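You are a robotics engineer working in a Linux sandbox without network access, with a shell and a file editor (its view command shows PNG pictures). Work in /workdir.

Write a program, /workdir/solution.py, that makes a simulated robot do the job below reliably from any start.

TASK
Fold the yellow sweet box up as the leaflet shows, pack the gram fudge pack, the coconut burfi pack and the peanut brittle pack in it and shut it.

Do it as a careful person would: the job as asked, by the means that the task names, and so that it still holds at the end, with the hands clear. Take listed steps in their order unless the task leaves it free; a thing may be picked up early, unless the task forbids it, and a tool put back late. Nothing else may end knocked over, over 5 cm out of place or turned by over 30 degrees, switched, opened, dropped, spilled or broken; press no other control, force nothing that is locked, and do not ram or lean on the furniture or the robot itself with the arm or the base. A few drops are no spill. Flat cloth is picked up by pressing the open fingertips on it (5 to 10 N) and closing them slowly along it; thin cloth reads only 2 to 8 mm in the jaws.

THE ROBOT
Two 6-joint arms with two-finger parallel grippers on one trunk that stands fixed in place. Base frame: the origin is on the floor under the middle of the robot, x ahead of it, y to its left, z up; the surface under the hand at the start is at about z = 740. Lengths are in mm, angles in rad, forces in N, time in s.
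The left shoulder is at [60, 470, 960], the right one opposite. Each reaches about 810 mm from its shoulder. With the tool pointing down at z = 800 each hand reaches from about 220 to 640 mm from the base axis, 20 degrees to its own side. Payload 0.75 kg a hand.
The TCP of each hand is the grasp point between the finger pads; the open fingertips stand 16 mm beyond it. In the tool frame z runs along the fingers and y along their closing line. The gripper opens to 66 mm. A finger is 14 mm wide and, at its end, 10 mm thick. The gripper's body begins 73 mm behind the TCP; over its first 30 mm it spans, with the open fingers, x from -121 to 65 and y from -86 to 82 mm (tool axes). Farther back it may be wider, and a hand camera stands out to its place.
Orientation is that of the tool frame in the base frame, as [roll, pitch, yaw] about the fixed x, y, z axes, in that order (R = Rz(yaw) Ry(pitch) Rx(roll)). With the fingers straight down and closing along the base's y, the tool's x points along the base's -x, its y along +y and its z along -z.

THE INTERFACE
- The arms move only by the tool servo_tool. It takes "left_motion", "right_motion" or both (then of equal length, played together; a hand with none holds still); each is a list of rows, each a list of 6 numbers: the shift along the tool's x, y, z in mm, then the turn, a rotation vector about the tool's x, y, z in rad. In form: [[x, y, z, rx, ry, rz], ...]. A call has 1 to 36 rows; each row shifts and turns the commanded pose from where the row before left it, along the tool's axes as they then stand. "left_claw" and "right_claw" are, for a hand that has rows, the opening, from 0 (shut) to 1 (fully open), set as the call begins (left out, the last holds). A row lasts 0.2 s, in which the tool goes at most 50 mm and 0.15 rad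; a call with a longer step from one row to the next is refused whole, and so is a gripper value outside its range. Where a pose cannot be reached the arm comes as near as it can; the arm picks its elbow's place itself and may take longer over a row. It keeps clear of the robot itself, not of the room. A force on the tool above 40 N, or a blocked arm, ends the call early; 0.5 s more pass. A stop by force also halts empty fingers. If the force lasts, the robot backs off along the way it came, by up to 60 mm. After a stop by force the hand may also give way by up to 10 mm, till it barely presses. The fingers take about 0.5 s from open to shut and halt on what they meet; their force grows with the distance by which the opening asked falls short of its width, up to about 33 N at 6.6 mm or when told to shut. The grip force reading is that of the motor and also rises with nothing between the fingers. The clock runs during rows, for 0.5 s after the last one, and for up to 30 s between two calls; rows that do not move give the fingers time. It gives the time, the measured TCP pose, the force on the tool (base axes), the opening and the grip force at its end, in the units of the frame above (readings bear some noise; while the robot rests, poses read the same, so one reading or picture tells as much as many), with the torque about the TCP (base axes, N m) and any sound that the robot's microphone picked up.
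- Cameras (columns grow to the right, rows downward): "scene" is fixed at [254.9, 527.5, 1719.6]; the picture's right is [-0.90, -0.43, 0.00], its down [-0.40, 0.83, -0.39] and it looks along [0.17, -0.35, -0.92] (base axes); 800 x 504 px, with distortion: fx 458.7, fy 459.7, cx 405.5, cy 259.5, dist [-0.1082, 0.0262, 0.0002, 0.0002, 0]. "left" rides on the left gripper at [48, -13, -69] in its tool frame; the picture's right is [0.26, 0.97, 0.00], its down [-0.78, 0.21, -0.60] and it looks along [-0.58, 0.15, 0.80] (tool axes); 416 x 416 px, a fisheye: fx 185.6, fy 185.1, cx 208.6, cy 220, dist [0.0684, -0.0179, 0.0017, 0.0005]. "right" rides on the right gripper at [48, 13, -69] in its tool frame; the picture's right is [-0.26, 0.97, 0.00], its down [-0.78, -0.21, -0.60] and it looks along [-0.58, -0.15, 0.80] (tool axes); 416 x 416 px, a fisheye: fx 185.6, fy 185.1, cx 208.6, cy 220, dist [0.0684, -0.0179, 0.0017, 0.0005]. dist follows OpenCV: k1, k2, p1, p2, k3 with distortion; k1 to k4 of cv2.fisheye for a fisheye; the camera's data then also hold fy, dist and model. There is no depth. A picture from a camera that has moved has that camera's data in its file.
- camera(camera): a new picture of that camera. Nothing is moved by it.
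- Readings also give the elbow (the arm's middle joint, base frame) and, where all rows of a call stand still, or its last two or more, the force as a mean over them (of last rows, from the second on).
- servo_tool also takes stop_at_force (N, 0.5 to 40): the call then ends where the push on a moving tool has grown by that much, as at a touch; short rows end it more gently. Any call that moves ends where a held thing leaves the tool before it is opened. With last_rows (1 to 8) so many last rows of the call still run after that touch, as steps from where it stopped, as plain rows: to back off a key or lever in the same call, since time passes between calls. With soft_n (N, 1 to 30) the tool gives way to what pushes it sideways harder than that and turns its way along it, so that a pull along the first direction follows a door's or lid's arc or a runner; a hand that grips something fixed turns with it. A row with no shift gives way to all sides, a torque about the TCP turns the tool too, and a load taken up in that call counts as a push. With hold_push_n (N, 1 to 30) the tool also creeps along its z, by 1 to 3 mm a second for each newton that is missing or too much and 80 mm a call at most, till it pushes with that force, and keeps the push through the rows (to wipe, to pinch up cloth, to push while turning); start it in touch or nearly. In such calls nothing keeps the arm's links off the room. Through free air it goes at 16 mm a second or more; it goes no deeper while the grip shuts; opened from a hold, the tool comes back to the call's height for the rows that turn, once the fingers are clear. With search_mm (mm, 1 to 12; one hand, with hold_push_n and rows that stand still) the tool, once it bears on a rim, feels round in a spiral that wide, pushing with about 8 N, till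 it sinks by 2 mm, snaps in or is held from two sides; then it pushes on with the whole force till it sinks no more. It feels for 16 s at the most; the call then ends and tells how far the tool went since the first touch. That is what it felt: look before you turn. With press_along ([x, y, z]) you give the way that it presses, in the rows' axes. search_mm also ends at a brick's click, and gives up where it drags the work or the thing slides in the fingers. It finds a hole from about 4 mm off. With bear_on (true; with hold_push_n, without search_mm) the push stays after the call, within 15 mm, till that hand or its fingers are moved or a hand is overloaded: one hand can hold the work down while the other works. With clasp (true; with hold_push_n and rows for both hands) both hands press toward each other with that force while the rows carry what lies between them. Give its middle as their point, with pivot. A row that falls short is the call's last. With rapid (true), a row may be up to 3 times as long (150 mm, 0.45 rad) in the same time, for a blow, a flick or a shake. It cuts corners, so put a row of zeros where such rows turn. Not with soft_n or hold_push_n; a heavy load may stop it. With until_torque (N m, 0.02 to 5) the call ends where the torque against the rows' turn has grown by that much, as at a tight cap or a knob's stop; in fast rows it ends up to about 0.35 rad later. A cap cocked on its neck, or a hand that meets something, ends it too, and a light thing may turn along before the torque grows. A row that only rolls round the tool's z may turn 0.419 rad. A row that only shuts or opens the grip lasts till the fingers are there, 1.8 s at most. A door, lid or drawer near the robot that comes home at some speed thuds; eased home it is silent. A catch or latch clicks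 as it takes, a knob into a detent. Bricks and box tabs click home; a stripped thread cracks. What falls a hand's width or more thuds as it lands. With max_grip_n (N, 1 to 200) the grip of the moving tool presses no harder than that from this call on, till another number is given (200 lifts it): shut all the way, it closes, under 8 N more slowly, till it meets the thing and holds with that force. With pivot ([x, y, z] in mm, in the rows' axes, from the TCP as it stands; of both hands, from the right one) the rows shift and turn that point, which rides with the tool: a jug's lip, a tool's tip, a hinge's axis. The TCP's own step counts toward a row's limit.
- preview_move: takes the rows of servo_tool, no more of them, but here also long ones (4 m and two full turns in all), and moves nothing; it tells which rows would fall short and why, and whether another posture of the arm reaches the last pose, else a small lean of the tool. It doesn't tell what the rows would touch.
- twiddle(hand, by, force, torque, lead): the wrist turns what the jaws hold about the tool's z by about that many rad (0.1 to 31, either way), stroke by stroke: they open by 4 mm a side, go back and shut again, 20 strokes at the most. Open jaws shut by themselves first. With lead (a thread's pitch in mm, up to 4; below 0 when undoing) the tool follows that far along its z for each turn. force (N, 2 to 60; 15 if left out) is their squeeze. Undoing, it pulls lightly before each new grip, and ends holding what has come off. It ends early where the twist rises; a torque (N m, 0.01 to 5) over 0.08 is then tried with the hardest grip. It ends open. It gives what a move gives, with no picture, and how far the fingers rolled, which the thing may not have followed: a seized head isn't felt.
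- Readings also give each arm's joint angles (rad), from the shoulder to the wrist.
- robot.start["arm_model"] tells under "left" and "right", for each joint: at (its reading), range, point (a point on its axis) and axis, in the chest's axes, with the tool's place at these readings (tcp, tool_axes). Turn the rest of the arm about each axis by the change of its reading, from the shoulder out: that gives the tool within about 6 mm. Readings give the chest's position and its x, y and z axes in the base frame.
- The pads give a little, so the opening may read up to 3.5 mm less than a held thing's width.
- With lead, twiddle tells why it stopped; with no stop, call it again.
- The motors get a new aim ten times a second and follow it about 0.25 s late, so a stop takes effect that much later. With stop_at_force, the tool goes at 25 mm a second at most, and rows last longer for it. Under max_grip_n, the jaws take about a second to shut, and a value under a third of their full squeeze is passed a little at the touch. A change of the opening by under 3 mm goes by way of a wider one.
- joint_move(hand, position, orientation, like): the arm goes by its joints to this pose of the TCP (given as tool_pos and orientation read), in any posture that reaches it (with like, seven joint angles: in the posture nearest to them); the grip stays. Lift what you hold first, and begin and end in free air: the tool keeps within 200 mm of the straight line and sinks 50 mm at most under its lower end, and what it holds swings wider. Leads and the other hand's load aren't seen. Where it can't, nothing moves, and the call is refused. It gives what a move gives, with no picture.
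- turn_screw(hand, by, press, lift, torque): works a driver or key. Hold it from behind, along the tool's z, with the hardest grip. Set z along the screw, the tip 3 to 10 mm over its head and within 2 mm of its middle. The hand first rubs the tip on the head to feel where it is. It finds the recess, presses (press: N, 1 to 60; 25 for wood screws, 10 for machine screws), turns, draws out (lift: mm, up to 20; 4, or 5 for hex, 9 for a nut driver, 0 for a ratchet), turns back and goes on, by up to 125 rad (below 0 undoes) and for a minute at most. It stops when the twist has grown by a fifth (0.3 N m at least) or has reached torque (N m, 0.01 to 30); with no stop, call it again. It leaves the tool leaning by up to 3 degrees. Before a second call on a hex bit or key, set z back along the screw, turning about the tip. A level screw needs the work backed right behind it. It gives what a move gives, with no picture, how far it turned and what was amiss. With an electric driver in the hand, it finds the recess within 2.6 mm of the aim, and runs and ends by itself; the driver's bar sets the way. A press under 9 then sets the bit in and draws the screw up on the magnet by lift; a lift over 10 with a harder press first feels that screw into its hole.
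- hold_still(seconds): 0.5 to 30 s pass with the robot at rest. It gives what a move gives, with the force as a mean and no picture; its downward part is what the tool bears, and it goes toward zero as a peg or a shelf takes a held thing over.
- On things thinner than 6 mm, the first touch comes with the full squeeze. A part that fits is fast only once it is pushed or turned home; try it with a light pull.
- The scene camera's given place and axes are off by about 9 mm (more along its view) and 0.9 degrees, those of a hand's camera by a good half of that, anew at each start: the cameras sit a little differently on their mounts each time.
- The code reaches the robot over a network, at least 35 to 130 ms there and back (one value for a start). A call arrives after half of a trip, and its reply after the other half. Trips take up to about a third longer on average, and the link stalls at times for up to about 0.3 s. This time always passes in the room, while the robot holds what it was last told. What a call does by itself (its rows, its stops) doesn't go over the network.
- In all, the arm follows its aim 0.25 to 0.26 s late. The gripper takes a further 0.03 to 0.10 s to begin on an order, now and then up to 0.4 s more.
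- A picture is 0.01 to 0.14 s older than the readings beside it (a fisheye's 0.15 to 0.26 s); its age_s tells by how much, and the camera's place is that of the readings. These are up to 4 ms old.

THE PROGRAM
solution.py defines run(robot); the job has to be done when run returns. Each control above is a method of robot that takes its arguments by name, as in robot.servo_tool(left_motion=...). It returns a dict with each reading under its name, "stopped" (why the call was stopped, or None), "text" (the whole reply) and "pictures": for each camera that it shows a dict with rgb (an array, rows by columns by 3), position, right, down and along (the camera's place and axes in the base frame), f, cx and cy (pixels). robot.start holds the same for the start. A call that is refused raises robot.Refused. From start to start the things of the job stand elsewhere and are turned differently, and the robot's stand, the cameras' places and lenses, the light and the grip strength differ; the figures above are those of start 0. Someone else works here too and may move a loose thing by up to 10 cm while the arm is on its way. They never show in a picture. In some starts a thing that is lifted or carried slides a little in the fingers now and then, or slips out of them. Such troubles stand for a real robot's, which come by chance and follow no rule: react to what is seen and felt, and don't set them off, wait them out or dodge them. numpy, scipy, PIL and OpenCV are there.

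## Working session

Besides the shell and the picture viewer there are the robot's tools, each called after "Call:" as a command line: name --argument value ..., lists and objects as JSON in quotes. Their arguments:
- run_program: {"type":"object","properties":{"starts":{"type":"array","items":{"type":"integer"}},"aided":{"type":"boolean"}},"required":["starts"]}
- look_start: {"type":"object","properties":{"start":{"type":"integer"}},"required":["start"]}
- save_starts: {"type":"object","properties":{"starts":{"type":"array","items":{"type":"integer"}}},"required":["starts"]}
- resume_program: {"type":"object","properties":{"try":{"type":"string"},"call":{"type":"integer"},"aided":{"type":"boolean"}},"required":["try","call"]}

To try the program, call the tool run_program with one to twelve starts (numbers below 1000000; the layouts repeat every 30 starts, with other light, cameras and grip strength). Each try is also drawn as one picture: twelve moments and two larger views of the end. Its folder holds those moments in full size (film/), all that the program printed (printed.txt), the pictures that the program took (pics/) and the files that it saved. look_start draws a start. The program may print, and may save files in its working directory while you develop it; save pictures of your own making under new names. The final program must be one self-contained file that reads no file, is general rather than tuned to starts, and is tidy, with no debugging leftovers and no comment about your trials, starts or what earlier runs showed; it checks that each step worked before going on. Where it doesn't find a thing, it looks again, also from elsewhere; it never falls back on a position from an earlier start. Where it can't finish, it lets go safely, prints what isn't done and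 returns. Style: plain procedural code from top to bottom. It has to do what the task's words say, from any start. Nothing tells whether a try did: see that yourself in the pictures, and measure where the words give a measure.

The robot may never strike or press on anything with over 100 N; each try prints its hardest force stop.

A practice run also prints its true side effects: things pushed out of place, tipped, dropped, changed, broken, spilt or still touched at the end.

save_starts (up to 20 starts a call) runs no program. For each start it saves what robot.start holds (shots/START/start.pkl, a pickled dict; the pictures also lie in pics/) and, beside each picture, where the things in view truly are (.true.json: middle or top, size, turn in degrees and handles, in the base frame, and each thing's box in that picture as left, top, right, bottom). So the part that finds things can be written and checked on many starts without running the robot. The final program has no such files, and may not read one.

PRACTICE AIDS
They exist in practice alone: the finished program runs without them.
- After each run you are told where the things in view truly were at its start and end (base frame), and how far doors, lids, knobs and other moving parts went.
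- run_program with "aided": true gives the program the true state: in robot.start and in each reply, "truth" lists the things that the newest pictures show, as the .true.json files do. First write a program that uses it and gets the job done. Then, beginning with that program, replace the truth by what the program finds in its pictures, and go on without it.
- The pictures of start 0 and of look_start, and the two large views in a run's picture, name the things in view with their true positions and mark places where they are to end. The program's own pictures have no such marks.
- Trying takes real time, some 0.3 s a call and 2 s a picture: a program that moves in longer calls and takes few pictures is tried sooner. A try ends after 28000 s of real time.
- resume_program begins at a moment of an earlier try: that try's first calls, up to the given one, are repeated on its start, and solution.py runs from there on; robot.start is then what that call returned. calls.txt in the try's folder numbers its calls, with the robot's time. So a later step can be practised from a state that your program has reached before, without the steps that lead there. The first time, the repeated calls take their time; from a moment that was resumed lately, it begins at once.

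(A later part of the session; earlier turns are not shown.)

```bash
cd /workdir; ls; wc -l src/*.py; ls -d 06* tries/06* 2>/dev/null | head -40; cat sl tr b
```

```text
b
dev
lastlog
pics
runs
shots
sl
solution.py
src
start0
tmp
tr
  362 src/a_arm.py
  257 src/b_cam.py
  134 src/c_survey.py
   60 src/d_box.py
  314 src/e_track.py
  370 src/f_fold.py
  188 src/g_pack.py
  269 src/h_job.py
 1954 total
#!/bin/bash
# sl RUNDIR : sequence of ops with counts, stops
grep -E "^[0-9]|STOP|END|TROUBLE|Error" /workdir/runs/$1/log.txt | awk '{ if ($1=="STOP") printf "[STOP%s] ", $2; else if ($1=="END") print $0; else printf "%s ", $4 }' | sed -E 's/slide_toward/sl/g; s/overfold_/of_/g; s/_wall//g; s/hold_box/h/g; s/fold_in/fi/g; s/lift_flap/LF/g; s/raise_flap/RF/g; s/crease_top/CT/g; s/roll_side/ROLL/g; s/seat_side/seat/g; s/nudge_/n_/g; s/carry_box/carry/g' | cut -c1-${2:-700}
#!/bin/bash
# tr RUNDIR FROM TO [WIDTH]
awk -v a=$2 -v b=$3 '$1>=a && $1<=b' /workdir/runs/$1/trace.txt | grep -v 'observe' | sed -E 's/  */ /g; s/\[ /[/g; s/ \]/]/g; s/ [a-z_>]*>([a-z_]*) / \1 /; s/\.0,/,/g; s/\.0\]/]/g' | cut -c1-${4:-170}
#!/bin/bash
cd /workdir; cat src/[a-y]_*.py dev/h.py "$@" > solution.py; python3 -c "import ast;ast.parse(open('/workdir/solution.py').read())"
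```

```bash
cd /workdir; cat src/a_arm.py src/d_box.py
```

```text
"""Folds the yellow sweet box, packs the three sweet packs in it and shuts it.

Lengths are in mm. Poses are 4 x 4 matrices. The box frame has its origin in the
middle of the box's floor, x to the right and y toward the lid.
"""
from itertools import product

import cv2
import numpy as np
from scipy.ndimage import map_coordinates
from scipy.optimize import least_squares
from scipy.spatial.transform import Rotation, Slerp

TABLE = 740.0
HANDS = ("left", "right")
SIDE = {"left": -1.0, "right": 1.0}
UP = np.array([0.0, 0.0, 1.0])

UPPER_ARM, ELBOW_OFFSET, FOREARM, HAND_LENGTH = 300.0, 59.55, 300.0, 199.7
JOINT_LOW = np.array([-3.0, -1.8, 0.3, -3.0, 0.15, -3.0])
JOINT_HIGH = np.array([3.0, 1.18, 3.05, 3.0, 2.15, 3.0])
JOINT_STIFFNESS = np.array([43.0, 265.0, 227.0, 10.4, 37.0, 10.4])
JOINT_LAG = np.radians([0.15, 1.1, 0.27, 0.15, 0.22, 0.15])
TIP, PAD, OPENING = 16.0, 10.0, 66.0

world = {}


class Trouble(Exception):
    """A step did not work and cannot be put right."""


# ---------------------------------------------------------------- geometry

def unit(v):
    v = np.asarray(v, float)
    return v / np.linalg.norm(v)


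def sind(degrees):
    return np.sin(np.radians(degrees))


def cosd(degrees):
    return np.cos(np.radians(degrees))


def wrap(degrees):
    return (degrees + 180.0) % 360.0 - 180.0


def rot_y(a):
    c, s = np.cos(a), np.sin(a)
    return np.array([[c, 0, s], [0, 1, 0], [-s, 0, c]])


def rot_z(a):
    c, s = np.cos(a), np.sin(a)
    return np.array([[c, -s, 0], [s, c, 0], [0, 0, 1]])


def rotation(vector):
    return cv2.Rodrigues(np.asarray(vector, float))[0]


def rotation_vector(matrix):
    return Rotation.from_matrix(matrix).as_rotvec()


def pose(position=(0, 0, 0), axes=np.eye(3)):
    result = np.eye(4)
    result[:3, :3], result[:3, 3] = axes, position
    return result


def inverse(p):
    return pose(-p[:3, :3].T @ p[:3, 3], p[:3, :3].T)


def apply(p, points):
    return np.asarray(points, float) @ p[:3, :3].T + p[:3, 3]


def turn_about(point, axis, degrees):
    axes = rotation(unit(axis) * np.radians(degrees))
    return pose(point - axes @ np.asarray(point, float), axes)


def flat_pose(x, y, yaw, z=TABLE):
    return pose((x, y, z), rot_z(np.radians(yaw)))


def yaw_of(p):
    return np.degrees(np.arctan2(p[1, 0], p[0, 0]))


def tool_axes(along, closing):
    z = unit(along)
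    y = unit(closing - z * (np.asarray(closing, float) @ z))
    return np.column_stack([np.cross(y, z), y, z])


def leaning(heading, tilt):
    """The direction that points down, tilted toward a heading."""
    return np.array([cosd(heading) * sind(tilt), sind(heading) * sind(tilt), -cosd(tilt)])


def tool_at(point, axes, spot=(0, 0, TIP)):
    """The tool pose that puts a spot of the tool on a point."""
    return pose(np.asarray(point, float) - axes @ np.asarray(spot, float), axes)


def raised(p, height):
    return pose(UP * height) @ p


# ---------------------------------------------------------------- the arms

def arm_points(hand, q):
    """The tool pose, the elbow and the wrist for these joint angles."""
    axes = rot_z(SIDE[hand] * q[0]) @ rot_y(q[1])
    elbow = world["shoulder"][hand] + axes @ [ELBOW_OFFSET, 0, UPPER_ARM]
    axes = axes @ rot_y(q[2])
    wrist = elbow + axes[:, 2] * FOREARM
    axes = axes @ rot_z(SIDE[hand] * q[3]) @ rot_y(q[4]) @ rot_z(SIDE[hand] * q[5])
    return pose(wrist + axes[:, 2] * HAND_LENGTH, axes), elbow, wrist


def forward(hand, q):
    return arm_points(hand, q)[0]


def joints_for(hand, p):
    """The joint angles for a tool pose; beyond reach, those of the stretched arm."""
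    wrist = p[:3, 3] - p[:3, 2] * HAND_LENGTH - world["shoulder"][hand]
    upper, skew = np.hypot(ELBOW_OFFSET, UPPER_ARM), np.arctan2(ELBOW_OFFSET, UPPER_ARM)
    bend = np.arccos(np.clip((wrist @ wrist - upper ** 2 - FOREARM ** 2) / (2 * upper * FOREARM), -1, 1))
    heading = np.arctan2(wrist[1], wrist[0])
    lift = (np.arctan2(np.hypot(wrist[0], wrist[1]), wrist[2]) - skew
            - np.arctan2(FOREARM * np.sin(bend), upper + FOREARM * np.cos(bend)))
    m = (rot_z(heading) @ rot_y(lift + bend + skew)).T @ p[:3, :3]
    s = SIDE[hand]
    return np.array([s * heading, lift, bend + skew, s * np.arctan2(m[1, 2], m[0, 2]),
                     np.arccos(np.clip(m[2, 2], -1, 1)), s * np.arctan2(m[2, 1], -m[2, 0])])


def room_in_joints(hand, poses):
    """How far (rad) the joints stay from their ends through these poses; below 0 they are out of reach."""
    q = np.array([joints_for(hand, p) for p in poses]) - world["offset"][hand]
    if np.any(np.abs(np.diff(q, axis=0)) > np.pi):
        return -1.0
    return min((q - JOINT_LOW).min(), (JOINT_HIGH - q).min())


def jacobian(hand, q):
    """The tool's shift (m) and turn per joint angle."""
    here = forward(hand, q)
    columns = []
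    for step in 1e-5 * np.eye(6):
        there = forward(hand, q + step)
        spin = there[:3, :3] @ here[:3, :3].T
        columns.append(np.r_[(there[:3, 3] - here[:3, 3]) / 1000, spin[2, 1], spin[0, 2], spin[1, 0]] / 1e-5)
    return np.array(columns).T


def read_pose(hand):
    reply = world["reply"]
    return pose(reply[hand + "_tool_pos"], Rotation.from_euler("xyz", reply[hand + "_orientation"]).as_matrix())


def read_joints(hand):
    coarse = np.delete(world["reply"][hand + "_joint angles"], 2)
    fine = joints_for(hand, read_pose(hand))
    return fine if np.abs(fine - coarse).max() < 0.02 else coarse


def true_joints(hand):
    return read_joints(hand) + world["offset"][hand]


def true_pose(hand):
    return forward(hand, true_joints(hand))


def aimed_pose(hand):
    return forward(hand, world["aim"][hand])


def gap(hand):
    return world["reply"][hand + "_finger_gap"]


def friction_and_sag(hand, q):
    """How far each joint lags behind its command, and how far the weight pulls it."""
    tool, elbow, wrist = arm_points(hand, q)
    out = rot_z(SIDE[hand] * q[0])[:, 0]
    levers = (np.array([elbow, wrist, tool[:3, 3]]) - world["shoulder"][hand]) @ out
    load = levers @ [0.0092, 0.0092, 0.004]
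    return JOINT_LAG, np.radians([0, 0.2 * load - 0.95, 0.1, 0, 0, 0])


def start_arms(robot):
    start = robot.start
    world.update(robot=robot, reply=start, clicks=0, pinned={})
    world["shoulder"] = {h: np.array(start["arm_model"][h]["point"][1]) + [0, 0, 960] for h in HANDS}
    for key in ("offset", "lead", "trim"):
        world[key] = {h: np.zeros(6) for h in HANDS}
    world["push"] = {h: np.zeros(3) for h in HANDS}
    world["spot"] = {h: np.zeros(3) for h in HANDS}
    world["aim"] = {h: read_joints(h) for h in HANDS}
    world["command"] = {h: read_pose(h) for h in HANDS}


def between(a, b, count):
    turns = Slerp([0, 1], Rotation.from_matrix([a[:3, :3], b[:3, :3]]))
    return [pose(a[:3, 3] + (b[:3, 3] - a[:3, 3]) * t, turns(t).as_matrix())
            for t in np.arange(1, count + 1) / count]


def steps_between(a, b, step, turn):
    angle = np.linalg.norm(rotation_vector(a[:3, :3].T @ b[:3, :3]))
    return max(1, int(np.ceil(max(np.linalg.norm(b[:3, 3] - a[:3, 3]) / step, angle / turn) - 1e-6)))


def joint_path(hand, poses, step=25.0, turn=0.1):
    """Joint angles along straight lines through the poses."""
    way = [aimed_pose(hand)]
    for goal in poses:
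        way += between(way[-1], goal, steps_between(way[-1], goal, step, turn))
    if len(way) > 1 and room_in_joints(hand, way[1:]) < 0:
        raise Trouble(f"the {hand} arm cannot reach where it is needed")
    return [joints_for(hand, p) for p in way[1:]]


def spring_for(hand, q, force):
    """How far the joints give way when the hand presses with this force at its spot of contact."""
    lever = forward(hand, q)[:3, :3] @ world["spot"][hand] / 1000
    return jacobian(hand, q).T @ np.r_[force, np.cross(lever, force)] / JOINT_STIFFNESS


def command_for(hand, q):
    """The pose to command so that the soft joints come to q and press with the hand's push."""
    lag, sag = friction_and_sag(hand, q)
    world["lead"][hand] = np.clip(world["lead"][hand] + 12 * (q - world["aim"][hand]), -lag, lag)
    world["aim"][hand] = q
    spring = spring_for(hand, q, world["push"][hand])
    return forward(hand, q - world["offset"][hand] + world["lead"][hand] + world["trim"][hand] + spring - sag)


def play(paths, grips=None, parts=1, carrying=False, **options):
    """Plays joint paths, one entry a row. Returns False if they were cut short."""
    count = max(len(path) for path in paths.values())
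    rows = {hand: [] for hand in paths}
    for i in range(count):
        goals = {h: command_for(h, path[min(i, len(path) - 1)]) for h, path in paths.items()}
        pieces = max(parts, *(steps_between(world["command"][h], goals[h], 48.0, 0.145) for h in paths))
        for hand in paths:
            for p in between(world["command"][hand], goals[hand], pieces):
                step = inverse(world["command"][hand]) @ p
                rows[hand].append(np.r_[step[:3, 3], rotation_vector(step[:3, :3])].tolist())
                world["command"][hand] = p
    for first in range(0, max(len(r) for r in rows.values()), 36):
        call = {hand + "_motion": rows[hand][first:first + 36] for hand in paths}
        for hand, width in (grips or {}).items():
            call[hand + "_claw"] = float(np.clip(width / OPENING, 0, 1))
        note(world["robot"].servo_tool(**call, **options))
        if world["reply"]["stopped"] or any("out of reach" in key for key in world["reply"]):
            return recover(paths, grips, carrying)
    return True


def note(reply):
    world["reply"] = reply
    world["clicks"] += str(reply.get("heard", "")).count("click")


def recover(paths, grips, carrying):
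    """A stop leaves both hands slack. A hand that was not at fault presses again, and after a harmless stop all goes on."""
    why = str(world["reply"]["stopped"])
    world["command"] = {hand: read_pose(hand) for hand in HANDS}
    idle = [hand for hand in HANDS if hand not in paths]
    overloaded = [hand for hand in idle if hand + " hand" in why and np.linalg.norm(world["push"][hand]) > 8]
    for hand in overloaded:
        world["push"][hand] = 0.8 * world["push"][hand]
    if overloaded or ("left the tool" in why and not carrying):
        return play({hand: rest_of(hand, paths.get(hand, [world["aim"][hand]])) for hand in HANDS}, grips, 3, carrying)
    for hand in HANDS:
        if hand in paths or not world["push"][hand].any():
            world["aim"][hand] = true_joints(hand)
            world["lead"][hand], world["trim"][hand], world["push"][hand] = np.zeros(6), np.zeros(6), np.zeros(3)
    for hand in idle:
        if world["push"][hand].any():
            play({hand: [world["aim"][hand]]}, parts=6)
    return False


def realign():
    """A stop between two calls goes unreported. It shows in that the free left hand misses its aim, or the right is slack."""
    if np.linalg.norm((true_pose("left") - aimed_pose("left"))[:3, 3]) > 9:
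        world["command"]["left"] = true_pose("left") @ inverse(aimed_pose("left")) @ world["command"]["left"]
    if world["push"]["right"][2] < -8 and world["reply"]["right_ft_force"][2] < 5:
        world["command"]["right"] = read_pose("right")
        play({"right": [world["aim"]["right"]]}, parts=6)


def rest_of(hand, path):
    return path[np.linalg.norm(np.array(path) - true_joints(hand), axis=1).argmin():]


def move(hand, *poses, grip=None, step=25.0, turn=0.1, wait=0, **options):
    """Moves a hand along straight lines; the grip (mm) is set as the move begins."""
    path = joint_path(hand, poses, step, turn) or [world["aim"][hand]]
    return play({hand: path + [path[-1]] * wait}, None if grip is None else {hand: grip}, **options)


def pause(seconds):
    note(world["robot"].hold_still(seconds=seconds))


def set_grip(hand, width, wait=2, **options):
    return move(hand, grip=width, wait=wait, **options)


def press(hand, force, spot=None):
    """Leans the hand on what it touches with this force (N, base axes) at a spot of the tool."""
    q, before = world["aim"][hand], world["push"][hand]
    if spot is not None:
        world["spot"][hand] = np.asarray(spot, float)
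    change = np.asarray(force, float) - before
    world["lead"][hand] = np.clip(world["lead"][hand] + 6 * spring_for(hand, q, change), -JOINT_LAG, JOINT_LAG)
    world["push"][hand] = np.asarray(force, float)
    return play({hand: [q]}, parts=int(np.linalg.norm(change) / 4) + 2)


def settle(hand, tolerance=1.2, tries=3):
    """Trims the command until the hand, in free air, stands where it is aimed."""
    for _ in range(tries):
        q = world["aim"][hand]
        miss = q - true_joints(hand)
        effect = jacobian(hand, q) * miss
        if np.linalg.norm(effect[:3].sum(1)) * 1000 < tolerance and np.linalg.norm(effect[3:].sum(1)) < 0.008:
            return
        matters = np.maximum(np.linalg.norm(effect[:3], axis=0) * 1000, np.abs(miss) * 120) > 0.4 * tolerance
        lead = np.where(matters, np.sign(miss) * friction_and_sag(hand, q)[0], world["lead"][hand])
        onward = matters & (lead * world["lead"][hand] > 0)
        trim = world["trim"][hand] + np.where(onward, miss, np.where(matters, 0.5 * miss, 0))
        world["trim"][hand], world["lead"][hand] = np.clip(trim, -0.1, 0.1), lead
        move(hand)


def swing_path(hand, goal):
    """A path that is straight in the joints."""
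    if room_in_joints(hand, [goal]) < 0:
        raise Trouble(f"the {hand} arm cannot reach where it is needed")
    q, target = world["aim"][hand], joints_for(hand, goal)
    count = int(max(np.abs(target - q).max() / 0.11, np.linalg.norm(goal[:3, 3] - aimed_pose(hand)[:3, 3]) / 32)) + 1
    world["trim"][hand] = np.zeros(6)
    return [q + (target - q) * (i + 1) / count for i in range(count)]


def swing(hand, goal, grip=None, carrying=False):
    return play({hand: swing_path(hand, goal)}, None if grip is None else {hand: grip}, carrying=carrying)


# ---------------------------------------------------------------- the box as a chain of panels

def side_panels(side, s):
    corners = {
        "outer": [(97, -62.2), (169.5, -62.2), (169.5, 62.2), (97, 62.2)],
        "top": [(169.5, -59), (175.3, -59), (175.3, 59), (169.5, 59)],
        "inner": [(175.3, -59), (245.7, -56), (245.7, 56), (175.3, 59)],
        "front ear": [(94.1, -131.7), (128, -129.5), (151.2, -114.5), (151.2, -66), (94.1, -63.5)],
        "back ear": [(94.1, 63.5), (151.2, 66), (151.2, 115), (128, 130), (94.1, 132)],
        "wing": [(87.5, 137), (98, 137), (110, 141.5), (126.5, 153.5), (151.9, 185), (151.9, 226), (87.5, 249)]}
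    parents = {"outer": "floor", "top": side + " outer", "inner": side + " top", "front ear": "front",
               "back ear": "back", "wing": "lid"}
    return {side + " " + name: (parents[name], (s * points[0][0], 0), (s, 0), np.array(points)[::s] * [s, 1])
            for name, points in corners.items()}


# name: parent, a point of the crease, the way the flat panel points from it, corners on the flat blank
PANELS = {
    "floor": (None, (0, 0), (1, 0), np.array([(-97, -61), (97, -61), (97, 61), (-97, 61)])),
    "front": ("floor", (0, -61), (0, -1), np.array([(-94.1, -133.2), (94.1, -133.2), (94.1, -61), (-94.1, -61)])),
    "back": ("floor", (0, 61), (0, 1), np.array([(-94.1, 61), (94.1, 61), (94.1, 133.8), (-94.1, 133.8)])),
    "lid": ("back", (0, 133.8), (0, 1), np.array([(-87.5, 133.8), (87.5, 133.8), (87.5, 253.6), (-87.5, 253.6)])),
    "tuck": ("lid", (0, 253.6), (0, 1), np.array([
        (-83.7, 253.6), (83.7, 253.6), (83.7, 300), (79.5, 310.5), (73.5, 316.5), (63, 321.2), (-63, 321.2),
        (-73.5, 316.5), (-79.5, 310.5), (-83.7, 300)])),
    **side_panels("left", -1), **side_panels("right", 1)}


NAMES = list(PANELS)
CREASES = NAMES[1:]
FLAT = dict.fromkeys(CREASES, 0.0)
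PARENTS = [NAMES.index(PANELS[name][0]) for name in CREASES]
QUARTER_TURNS = np.array([[turn_about(np.r_[point, CARD / 2], (out[1], -out[0], 0), a) for a in (90, -90)]
                          for _, point, out, _ in map(PANELS.get, CREASES)])


def panel_poses(box, angles):
    """For each panel, the pose that takes it from the flat blank to where it is."""
    angles, (plus, minus) = np.reshape(angles, (-1, 1, 1)), np.moveaxis(QUARTER_TURNS, 1, 0)
    turns = cosd(angles) * np.eye(4) + sind(angles) * (plus - minus) / 2 + (1 - cosd(angles)) * (plus + minus) / 2
    poses = [box]
    for parent, turn in zip(PARENTS, turns):
        poses.append(poses[parent] @ turn)
    return np.array(poses)


def crease(name, along=0.0, **folds):
    """A frame on a crease: x the way the unfolded panel points, z to its inner side.

    It lies at the blank's coordinate along; folds replace the angles last seen."""
    parent, point, out, _ = PANELS[name]
    point, out = np.r_[point + along * np.abs(out[::-1]), CARD / 2], np.r_[out, 0.0]
    frame = pose(point, np.column_stack([out, np.cross(UP, out), UP]))
    return panel_poses(world["box"], [folds.get(n, world["fold"][n]) for n in CREASES])[NAMES.index(parent)] @ frame


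def folded(frame, degrees):
    return frame @ pose(axes=rot_y(-np.radians(degrees)))
```

```bash
cd /workdir; cat src/f_fold.py
```

```text
# ---------------------------------------------------------------- basic moves

def set_down(hand, p, grip, force, spot=(0, 0, TIP)):
    """Brings the fingertips down on a flat surface and leans on it."""
    swing(hand, raised(p @ pose((0, 0, -50)), 15), grip=grip)
    move(hand, raised(p, 6))
    settle(hand)
    move(hand, p, step=3)
    press(hand, -force * UP, spot)


def let_up(hand, distance=50):
    press(hand, (0, 0, 0))
    lifted = raised(aimed_pose(hand), 15)
    move(hand, lifted, lifted @ pose((0, 0, -distance)))


def pressing_pose(hand, point):
    """How a hand presses on a point: the right slanting as far as its reach needs, the left upright.

    Near its shoulder the left arm is stiff and aims a little higher."""
    if hand == "left":
        return tool_at(point + 0.025 * max(0, 340 - distance_from(hand, point)) * UP, tool_axes(-UP, (-1, 0, 0)))
    heading = heading_from(hand, point) + np.interp(point[0], (290, 360), (20, 0))
    tilt = np.interp(distance_from(hand, point), (630, 712), (28, 44))
    return tool_at(point, tool_axes(leaning(heading, tilt), leaning(heading + 90, 90)), (7, 0, TIP))


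def pin(hand, spot, force, grip=0.0):
    """Pins a spot of the flat card to the table."""
    tip = (7 * (hand == "right"), 0, TIP)
    set_down(hand, pressing_pose(hand, apply(world["box"], (*spot, CARD))), grip, force, tip)
    world["pinned"][hand] = np.r_[spot, apply(true_pose(hand), tip)[2] - TABLE]


def slide(hands, goal, force=8.0):
    """Slides the card under the pinning fingertips toward the goal."""
    def way(hand, boxes, lag=0):
        return [joints_for(hand, pressing_pose(hand, apply(box, world["pinned"][hand]) + lag)) for box in boxes]

    def way_left(hand, box):
        return (apply(box, world["pinned"][hand]) - apply(true_pose(hand), world["spot"][hand])) * (1, 1, 0)

    boxes = between(world["box"], goal, steps_between(world["box"], goal, 8.0, 0.03))
    for hand in hands:
        press(hand, force * (0.2 * way_left(hand, goal) / max(np.linalg.norm(way_left(hand, goal)), 40) - UP))
    if play({hand: way(hand, boxes) for hand in hands}):
        play({hand: way(hand, [goal] * 4, np.clip(way_left(hand, goal), -12, 12)) for hand in hands})
        for hand in hands:
            world["push"][hand] = -force * UP
        play({hand: way(hand, [goal] * 3) for hand in hands})
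    world["box"] = min(boxes, key=lambda box: np.linalg.norm(way_left("left", box)))
    for hand in hands:
        let_up(hand, 120 if hand == "left" else 20)


def finger_on(name, along, bulk):
    """The pose of the shut fingers as a function of where their leading edge is, out from a crease and above it.

    The hand's bulky side points along the box's direction bulk."""
    frame = crease(name, along, **FLAT)
    axes = tool_axes(-UP, np.cross(UP, frame[:3, :3].T @ world["box"][:3, :3] @ bulk))
    leading = -axes[0] * (7, PAD, 0) + (0, 0, TIP)

    def finger(x, z, tilt=0.0):
        return frame @ tool_at((x, 0, z - CARD / 2), rot_y(np.radians(tilt)) @ axes, leading)

    return finger


def lift_edge(name, along, length, bulk, top, push=4.0):
    """Lifts a flat panel: the shut fingers push against its edge, which clings to them as they rise."""
    frame, finger = crease(name, along, **FLAT), finger_on(name, along, bulk)
    set_down("left", finger(length + 6, 0.3), 0, 2)
    press("left", -2 * UP - push * frame[:3, 0])
    move("left", finger(length - 2, -0.7), step=2)
    world["push"]["left"] = -push * frame[:3, 0]
    move("left", *[finger((length - 2) * cosd(a), (length - 2) * sind(a)) for a in range(2, top + 1, 2)])
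    return finger


def crease_up(name, along, length, bulk, top, push=4.0):
    """Lifts a flat panel far enough that it stays clear of the table."""
    finger = lift_edge(name, along, length, bulk, top, push)
    world["push"]["left"] = np.zeros(3)
    pause(3)
    move("left", finger(length + 15, length * sind(top)), step=10)
    move("left", raised(aimed_pose("left"), 90))


def wing_grasp(wall, lid, wing):
    frame = folded(crease("left wing", 174, back=wall, lid=lid), wing)
    return frame @ tool_at((32, 0, 0), tool_axes((-cosd(20), sind(20), 0), UP), (0, 0, 7))


def lift_wing():
    crease_up("left wing", 205, 64.4, (0, 1, 0), 52)
    observe(wing=36)


def lead_back_wall(stages):
    """Takes the left wing in the jaws and leads back wall, lid and wing through stages: their angles and a wait."""
    start = (angle("back"), angle("lid"), max(angle("wing"), 52 - 1.3 * angle("back")))
    aside = apply(world["box"], (-185, 20, 160))
    swing("left", pose(aside, wing_grasp(*start)[:3, :3]), grip=46)
    move("left", wing_grasp(*start) @ pose((0, 0, -75)), wing_grasp(*start) @ pose((0, 0, -50)))
    settle("left")
    move("left", wing_grasp(*start), step=8)
    set_grip("left", 0)
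    for *goal, wait in stages if gap("left") > 0.9 else ():
        count = int(np.abs(np.subtract(goal, start)).max() / 4) + 2
        move("left", *[wing_grasp(*turns) for turns in np.linspace(start, goal, count)[1:]])
        if wait:
            pause(wait)
        start = goal
    set_grip("left", 46)
    clear = aimed_pose("left") @ pose((0, 0, -75))
    move("left", clear, pose(aside, clear[:3, :3]))


def overfold_back_wall():
    """Folds the back wall well over and holds it there, so that it springs back to upright."""
    rising = [stage for stage in ((45, 0, 40, 0), (90, -10, 15, 0)) if stage[0] > angle("back") + 20]
    lead_back_wall(rising + [(140, -28, -28, 0), (155, -38, -38, 3), (161, -41, -41, 3), (167, -44, -42, 8),
                             (120, -15, -20, 0), (90, 8, 5, 0)])
    observe(back=89, lid=0, wing=-8, left_back_ear=-36, right_back_ear=-36)


def nudge_back_wall():
    lead_back_wall([(98, 0, angle("wing"), 2)])
    observe(back=88)


def behind_front_wall(a):
    """The pose in which the shut fingers hold the front wall at this angle from outside."""
    finger = finger_on("front", 60, (-1, 0, 0))
    if a < 90:
        return finger(72 * cosd(a), max(3, 72 * sind(a) - 16))
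    radius = np.interp(a, (90, 150), (56, 48))
    return finger(radius * cosd(a) + CARD / 2, radius * sind(a) + CARD, np.interp(a, (90, 150), (0, 12)))


def lift_front_wall():
    crease_up("front", 86, 72.2, (-1, 0, 0), 50, 3.0)
    observe(front=15)


def overfold_front_wall(peak=149):
    """Pushes the raised front wall well over and holds it there, so that it springs back to upright."""
    now = angle("front")
    start = pose(-15 * world["box"][:3, 1]) @ behind_front_wall(now)
    swing("left", raised(start, 70), grip=0)
    move("left", start)
    move("left", *map(behind_front_wall, np.linspace(now, peak, 20)), step=10)
    press("left", -14 * UP, (0, 0, TIP))
    pause(10)
    press("left", (0, 0, 0))
    move("left", *map(behind_front_wall, np.linspace(peak, 65, 9)), raised(behind_front_wall(65), 80))
    observe(front=90, left_front_ear=-20, right_front_ear=-20)


def fold_in(part, peak=152):
    """Pushes an ear or a wing well over and holds it there.

    The push is low down, where it hardly tips the wall or the lid that bears it. The hand's place along the
    crease, its tilt and its heading go from a first to a last value."""
    name = named(part)
    first, last, reach = {"front ear": ((-77, 44, -5), (-81, 42, 12), 44), "back ear": ((86, 55, 3), (96, 48, 38), 48),
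                          "wing": ((196, 60, 0), (196, 62, 28), 48)}.get(part, ((200, 45, 90), (200, 45, 90), 48))

    def behind(a, away, radius=reach):
        along, tilt, heading = (np.interp(a, (45, 140), pair) for pair in zip(first, last))
        heading = 90 - facing() * (90 - max(heading, least))
        axes = tool_axes(leaning(heading, tilt), leaning(heading + 90, 90))
        return tool_at(apply(folded(crease(name, along), a), (radius, 0, -away)), world["box"][:3, :3] @ axes)

    now = min(angle(part), 80)
    for least in range(first[2], first[2] + 30, 4):
        start = behind(now, 26, 72)
        if room_in_joints("left", [start, start @ pose((0, 0, -70))]) > 0.05:
            break
    if part != name:
        swing("left", pose(apply(world["box"], (-220 * facing(), -40, 150)), start[:3, :3]), grip=0)
        move("left", start @ pose((0, 0, -70)))
    else:
        swing("left", start @ pose((0, 0, -70)), grip=0)
    move("left", start, behind(now, 24), step=12)
    move("left", *[behind(a, np.interp(a, (60, 120), (11, 7))) for a in np.linspace(now, peak, 20)], step=10)
    pause(10)
    way_back = [behind(a, 8, reach - 2) for a in (130, 110, 90, 70)]
    move("left", *way_back, way_back[-1] @ pose((0, 0, -110)))
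    observe(**{name: 90})


def flap_point(outer, top, total, along_inner):
    """A point on the outside of the inner wall, in the frame of the side's crease."""
    def ray(a):
        return np.array([cosd(a), 0, sind(a)])
    return 72.5 * ray(outer) + 5.8 * ray(outer + top) + along_inner * ray(total) + CARD / 2 * ray(total - 90)


def flap_angles():
    outer, top, inner = map(angle, ("outer", "top", "inner"))
    return outer, top, outer + top + inner


def lift_flap():
    crease_up(named("top"), -10, 76.2, (-facing(), 0, 0), 56)
    observe(outer=2, inner=30)


def raise_flap():
    """The slanting fingers reach under the lifted inner wall, close to its crease, and lead the outer wall up."""
    frame, axes = crease(named("outer"), -40), tool_axes(leaning(180, 26), leaning(270, 90))

    def under(outer):
        total = outer + np.interp(outer, (0, 35), (68, 45))
        return frame @ tool_at(flap_point(outer, 0, total, 18), axes, (-7, 0, TIP))

    now = max(0, angle("outer") - 8)
    start = pose(78 * frame[:3, 0]) @ under(now)
    swing("left", raised(start, 90), grip=0)
    move("left", raised(start, 8))
    settle("left")
    move("left", start, step=9)
    for first in (now + 5, now + 18):
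        if move("left", *map(under, np.linspace(first, 85, 17)), step=9):
            break
    pause(8)
    way_back = [under(a) for a in (75, 65, 55, 45, 35)]
    move("left", *way_back, way_back[-1] @ pose((0, 0, -80)))
    observe(outer=47, inner=40)


def nudge_front_wall():
    start = pose(-15 * world["box"][:3, 1]) @ behind_front_wall(min(angle("front"), 85))
    swing("left", raised(start, 70), grip=0)
    move("left", start)
    settle("left")
    move("left", behind_front_wall(96), step=4)
    move("left", start, raised(start, 90))
    observe(front=90)


def side_tool(tilt):
    """The frame of the side's crease, and in it the axes of a hand that leans outward by tilt."""
    along, lean = (-32, 19) if facing() > 0 else (-12, 0)
    closing = np.array([cosd(tilt), 0, -sind(tilt)])
    axes = tool_axes(np.cross((0, 1, 0), closing) * cosd(lean) - (0, sind(lean), 0), closing)
    return crease(named("outer"), along), axes


def crease_wall_top():
    """The shut fingers push the side upright just above its upper creases and press the strip between them flat."""
    tip = (7 * (facing() > 0), -PAD, TIP)

    def finger(point, tilt):
        frame, axes = side_tool(tilt)
        return frame @ tool_at(point, axes, tip)

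    inward = -side_tool(0)[0][:3, 0]
    way = [finger(flap_point(*state, 10), tilt)
           for *state, tilt in np.linspace((*flap_angles(), 38), (91, 8, 145, 12), 12)]
    swing("left", pose(-60 * inward + 70 * UP) @ way[0], grip=0)
    move("left", pose(-10 * inward) @ way[0])
    settle("left")
    move("left", *way, step=6)
    for top, total, tilt, across, down in ((25, 170, 6, 3, 4), (45, 180, 0, 3, 8), (70, 180, 0, 3, 11)):
        press("left", across * inward - down * UP, tip)
        move("left", finger(flap_point(91, top, total, 10), tilt), step=3, turn=0.05)
    pause(4)
    press("left", (0, 0, 0))
    move("left", raised(aimed_pose("left"), 70))
    observe(outer=51, top=36, inner=38)


def roll_side():
    """One finger pushes the outer wall upright, the other the inner wall over, and the jaws shut on both."""
    def fork(point, tilt, width=OPENING):
        frame, axes = side_tool(tilt)
        return frame @ tool_at(point, axes, (0, width / 2, TIP))

    def on_outer(a, off=0.0):
        return np.array([58 * cosd(a) + off * sind(a), 0, 58 * sind(a) - off * cosd(a)])

    inward = -side_tool(0)[0][:3, 0]
    outer, top, total = flap_angles()
    tilt = next((t for t in range(46, 70, 2) if np.dot(
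        on_outer(outer, 7) + OPENING * np.array([-cosd(t), 0, sind(t)]) - flap_point(outer, top, total, 0),
        (sind(total), 0, -cosd(total))) > 0), 70)
    start = fork(on_outer(outer, 7), tilt)
    swing("left", raised(start @ pose((0, 0, -70)), 40), grip=OPENING)
    move("left", start @ pose((0, 0, -60)))
    settle("left")
    move("left", start, *[fork(on_outer(a, 1), t) for a, t in np.linspace((outer, tilt), (91, 46), 10)], step=8)
    press("left", inward, (0, 0, TIP))
    for top, total, along_inner, tilt in ((55, 190, 24, 38), (62, 202, 27, 31), (69, 214, 30, 24), (76, 226, 33, 17),
                                          (83, 238, 38, 10), (90, 246, 48, 3)):
        touch = flap_point(90, top, total, along_inner)
        width = (CARD / 2 - touch[0]) / cosd(tilt)
        move("left", fork(touch + width * np.array([cosd(tilt), 0, -sind(tilt)]), tilt, width), grip=width, step=6)
    world["push"]["left"] = np.zeros(3)
    clicks = world["clicks"]
    for height in (26, 19):
        move("left", fork((CARD / 2, 0, height), 0, 20), grip=20, step=3, max_grip_n=200)
        move("left", fork((CARD / 2, 0, height + 1), 0, 7), grip=0, step=3, wait=5, max_grip_n=28)
        if gap("left") < 11:
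            break
    set_grip("left", 0, wait=5, max_grip_n=10)
    for force, deeper in ((10, 1), (15, 3), (19, 5), (21, 8), (21, 12)) if gap("left") < 11 else ():
        if press("left", -force * UP) and world["clicks"] == clicks:
            move("left", fork((CARD / 2, 0, height - deeper), -1, 7), step=2)
        if world["clicks"] > clicks or not world["push"]["left"].any():
            break
    press("left", (0, 0, 0))
    set_grip("left", 36, max_grip_n=200)
    move("left", aimed_pose("left") @ pose((0, 0, -100)))
    observe(outer=90, top=82, inner=98)


def seat_side(force):
    """Presses on the side wall's top, so that its tabs sit deep in their slots."""
    frame, axes = side_tool(-5)
    set_down("left", frame @ tool_at((-7, 0, 73.5), axes, (7 * (facing() > 0), 0, TIP)), 0, force)
    let_up("left", 70)
    observe(top=90, inner=90)


def carry_box(goal, turn):
    """Takes the box by its front wall to a new place; it turns the way that is nearest to turn (degrees)."""
    here, lift = world["box"], 20
    turn += wrap(yaw_of(goal) - yaw_of(here) - turn)
    (x0, x1), (y0, y1) = np.array([here[:2, 3], goal[:2, 3]]).T
    boxes = [flat_pose(np.interp(t, (0, 0.3, 0.7, 1), (x0, max(x1, 365), max(x1, 365), x1)),
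                       np.interp(t, (0, 0.1, 0.5, 1), (y0, y0 + lift, y0 + lift, y1)),
                       yaw_of(here) + t * turn, TABLE + lift) for t in np.linspace(0, 1, 31)]
    wall = inverse(here) @ folded(crease("front"), angle("front"))
    grasps = [wall @ tool_at((45, 0, 0), tool_axes((-1, 0, 0), (0, 0, s))) for s in (1, -1)]
    grasp = max(grasps, key=lambda g: room_in_joints("left", [box @ g for box in boxes]))
    swing("left", raised(here @ grasp, 110), grip=40)
    move("left", raised(here @ grasp, 45))
    settle("left")
    move("left", here @ grasp, step=10)
    set_grip("left", 0)
    if gap("left") > 0.9:
        if move("left", *[box @ grasp for box in boxes], goal @ grasp, step=12, carrying=True):
            settle("left")
        there = true_pose("left") @ inverse(grasp)
        world["box"] = flat_pose(*there[:2, 3], yaw_of(there))
    set_grip("left", 40)
    move("left", raised(aimed_pose("left"), 110))
    observe()


def corner_hold(box):
    """The pose in which the right hand's open fingers lie across the front corner, one on each wall."""
    s = np.sign(box[0, 1])
    heading = 90 + 52 * s
    middle = (68 * s, -31 - 72.2 * cosd(angle("front")), 73)
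    return box @ tool_at(middle, tool_axes(leaning(heading, 72), leaning(heading + 90, 90)), (7, 0, TIP - 12))


def hold_corner():
    """Leans the right hand on the corner; where that makes it slide and tip the box, it goes back by as much."""
    goal = corner_hold(world["box"])
    set_down("right", goal, OPENING, 14, (7, 0, TIP - 12))
    slip = (true_pose("right") - goal)[:3, 3] * (1, 1, 0)
    move("right", pose(-slip) @ goal, step=2)
```

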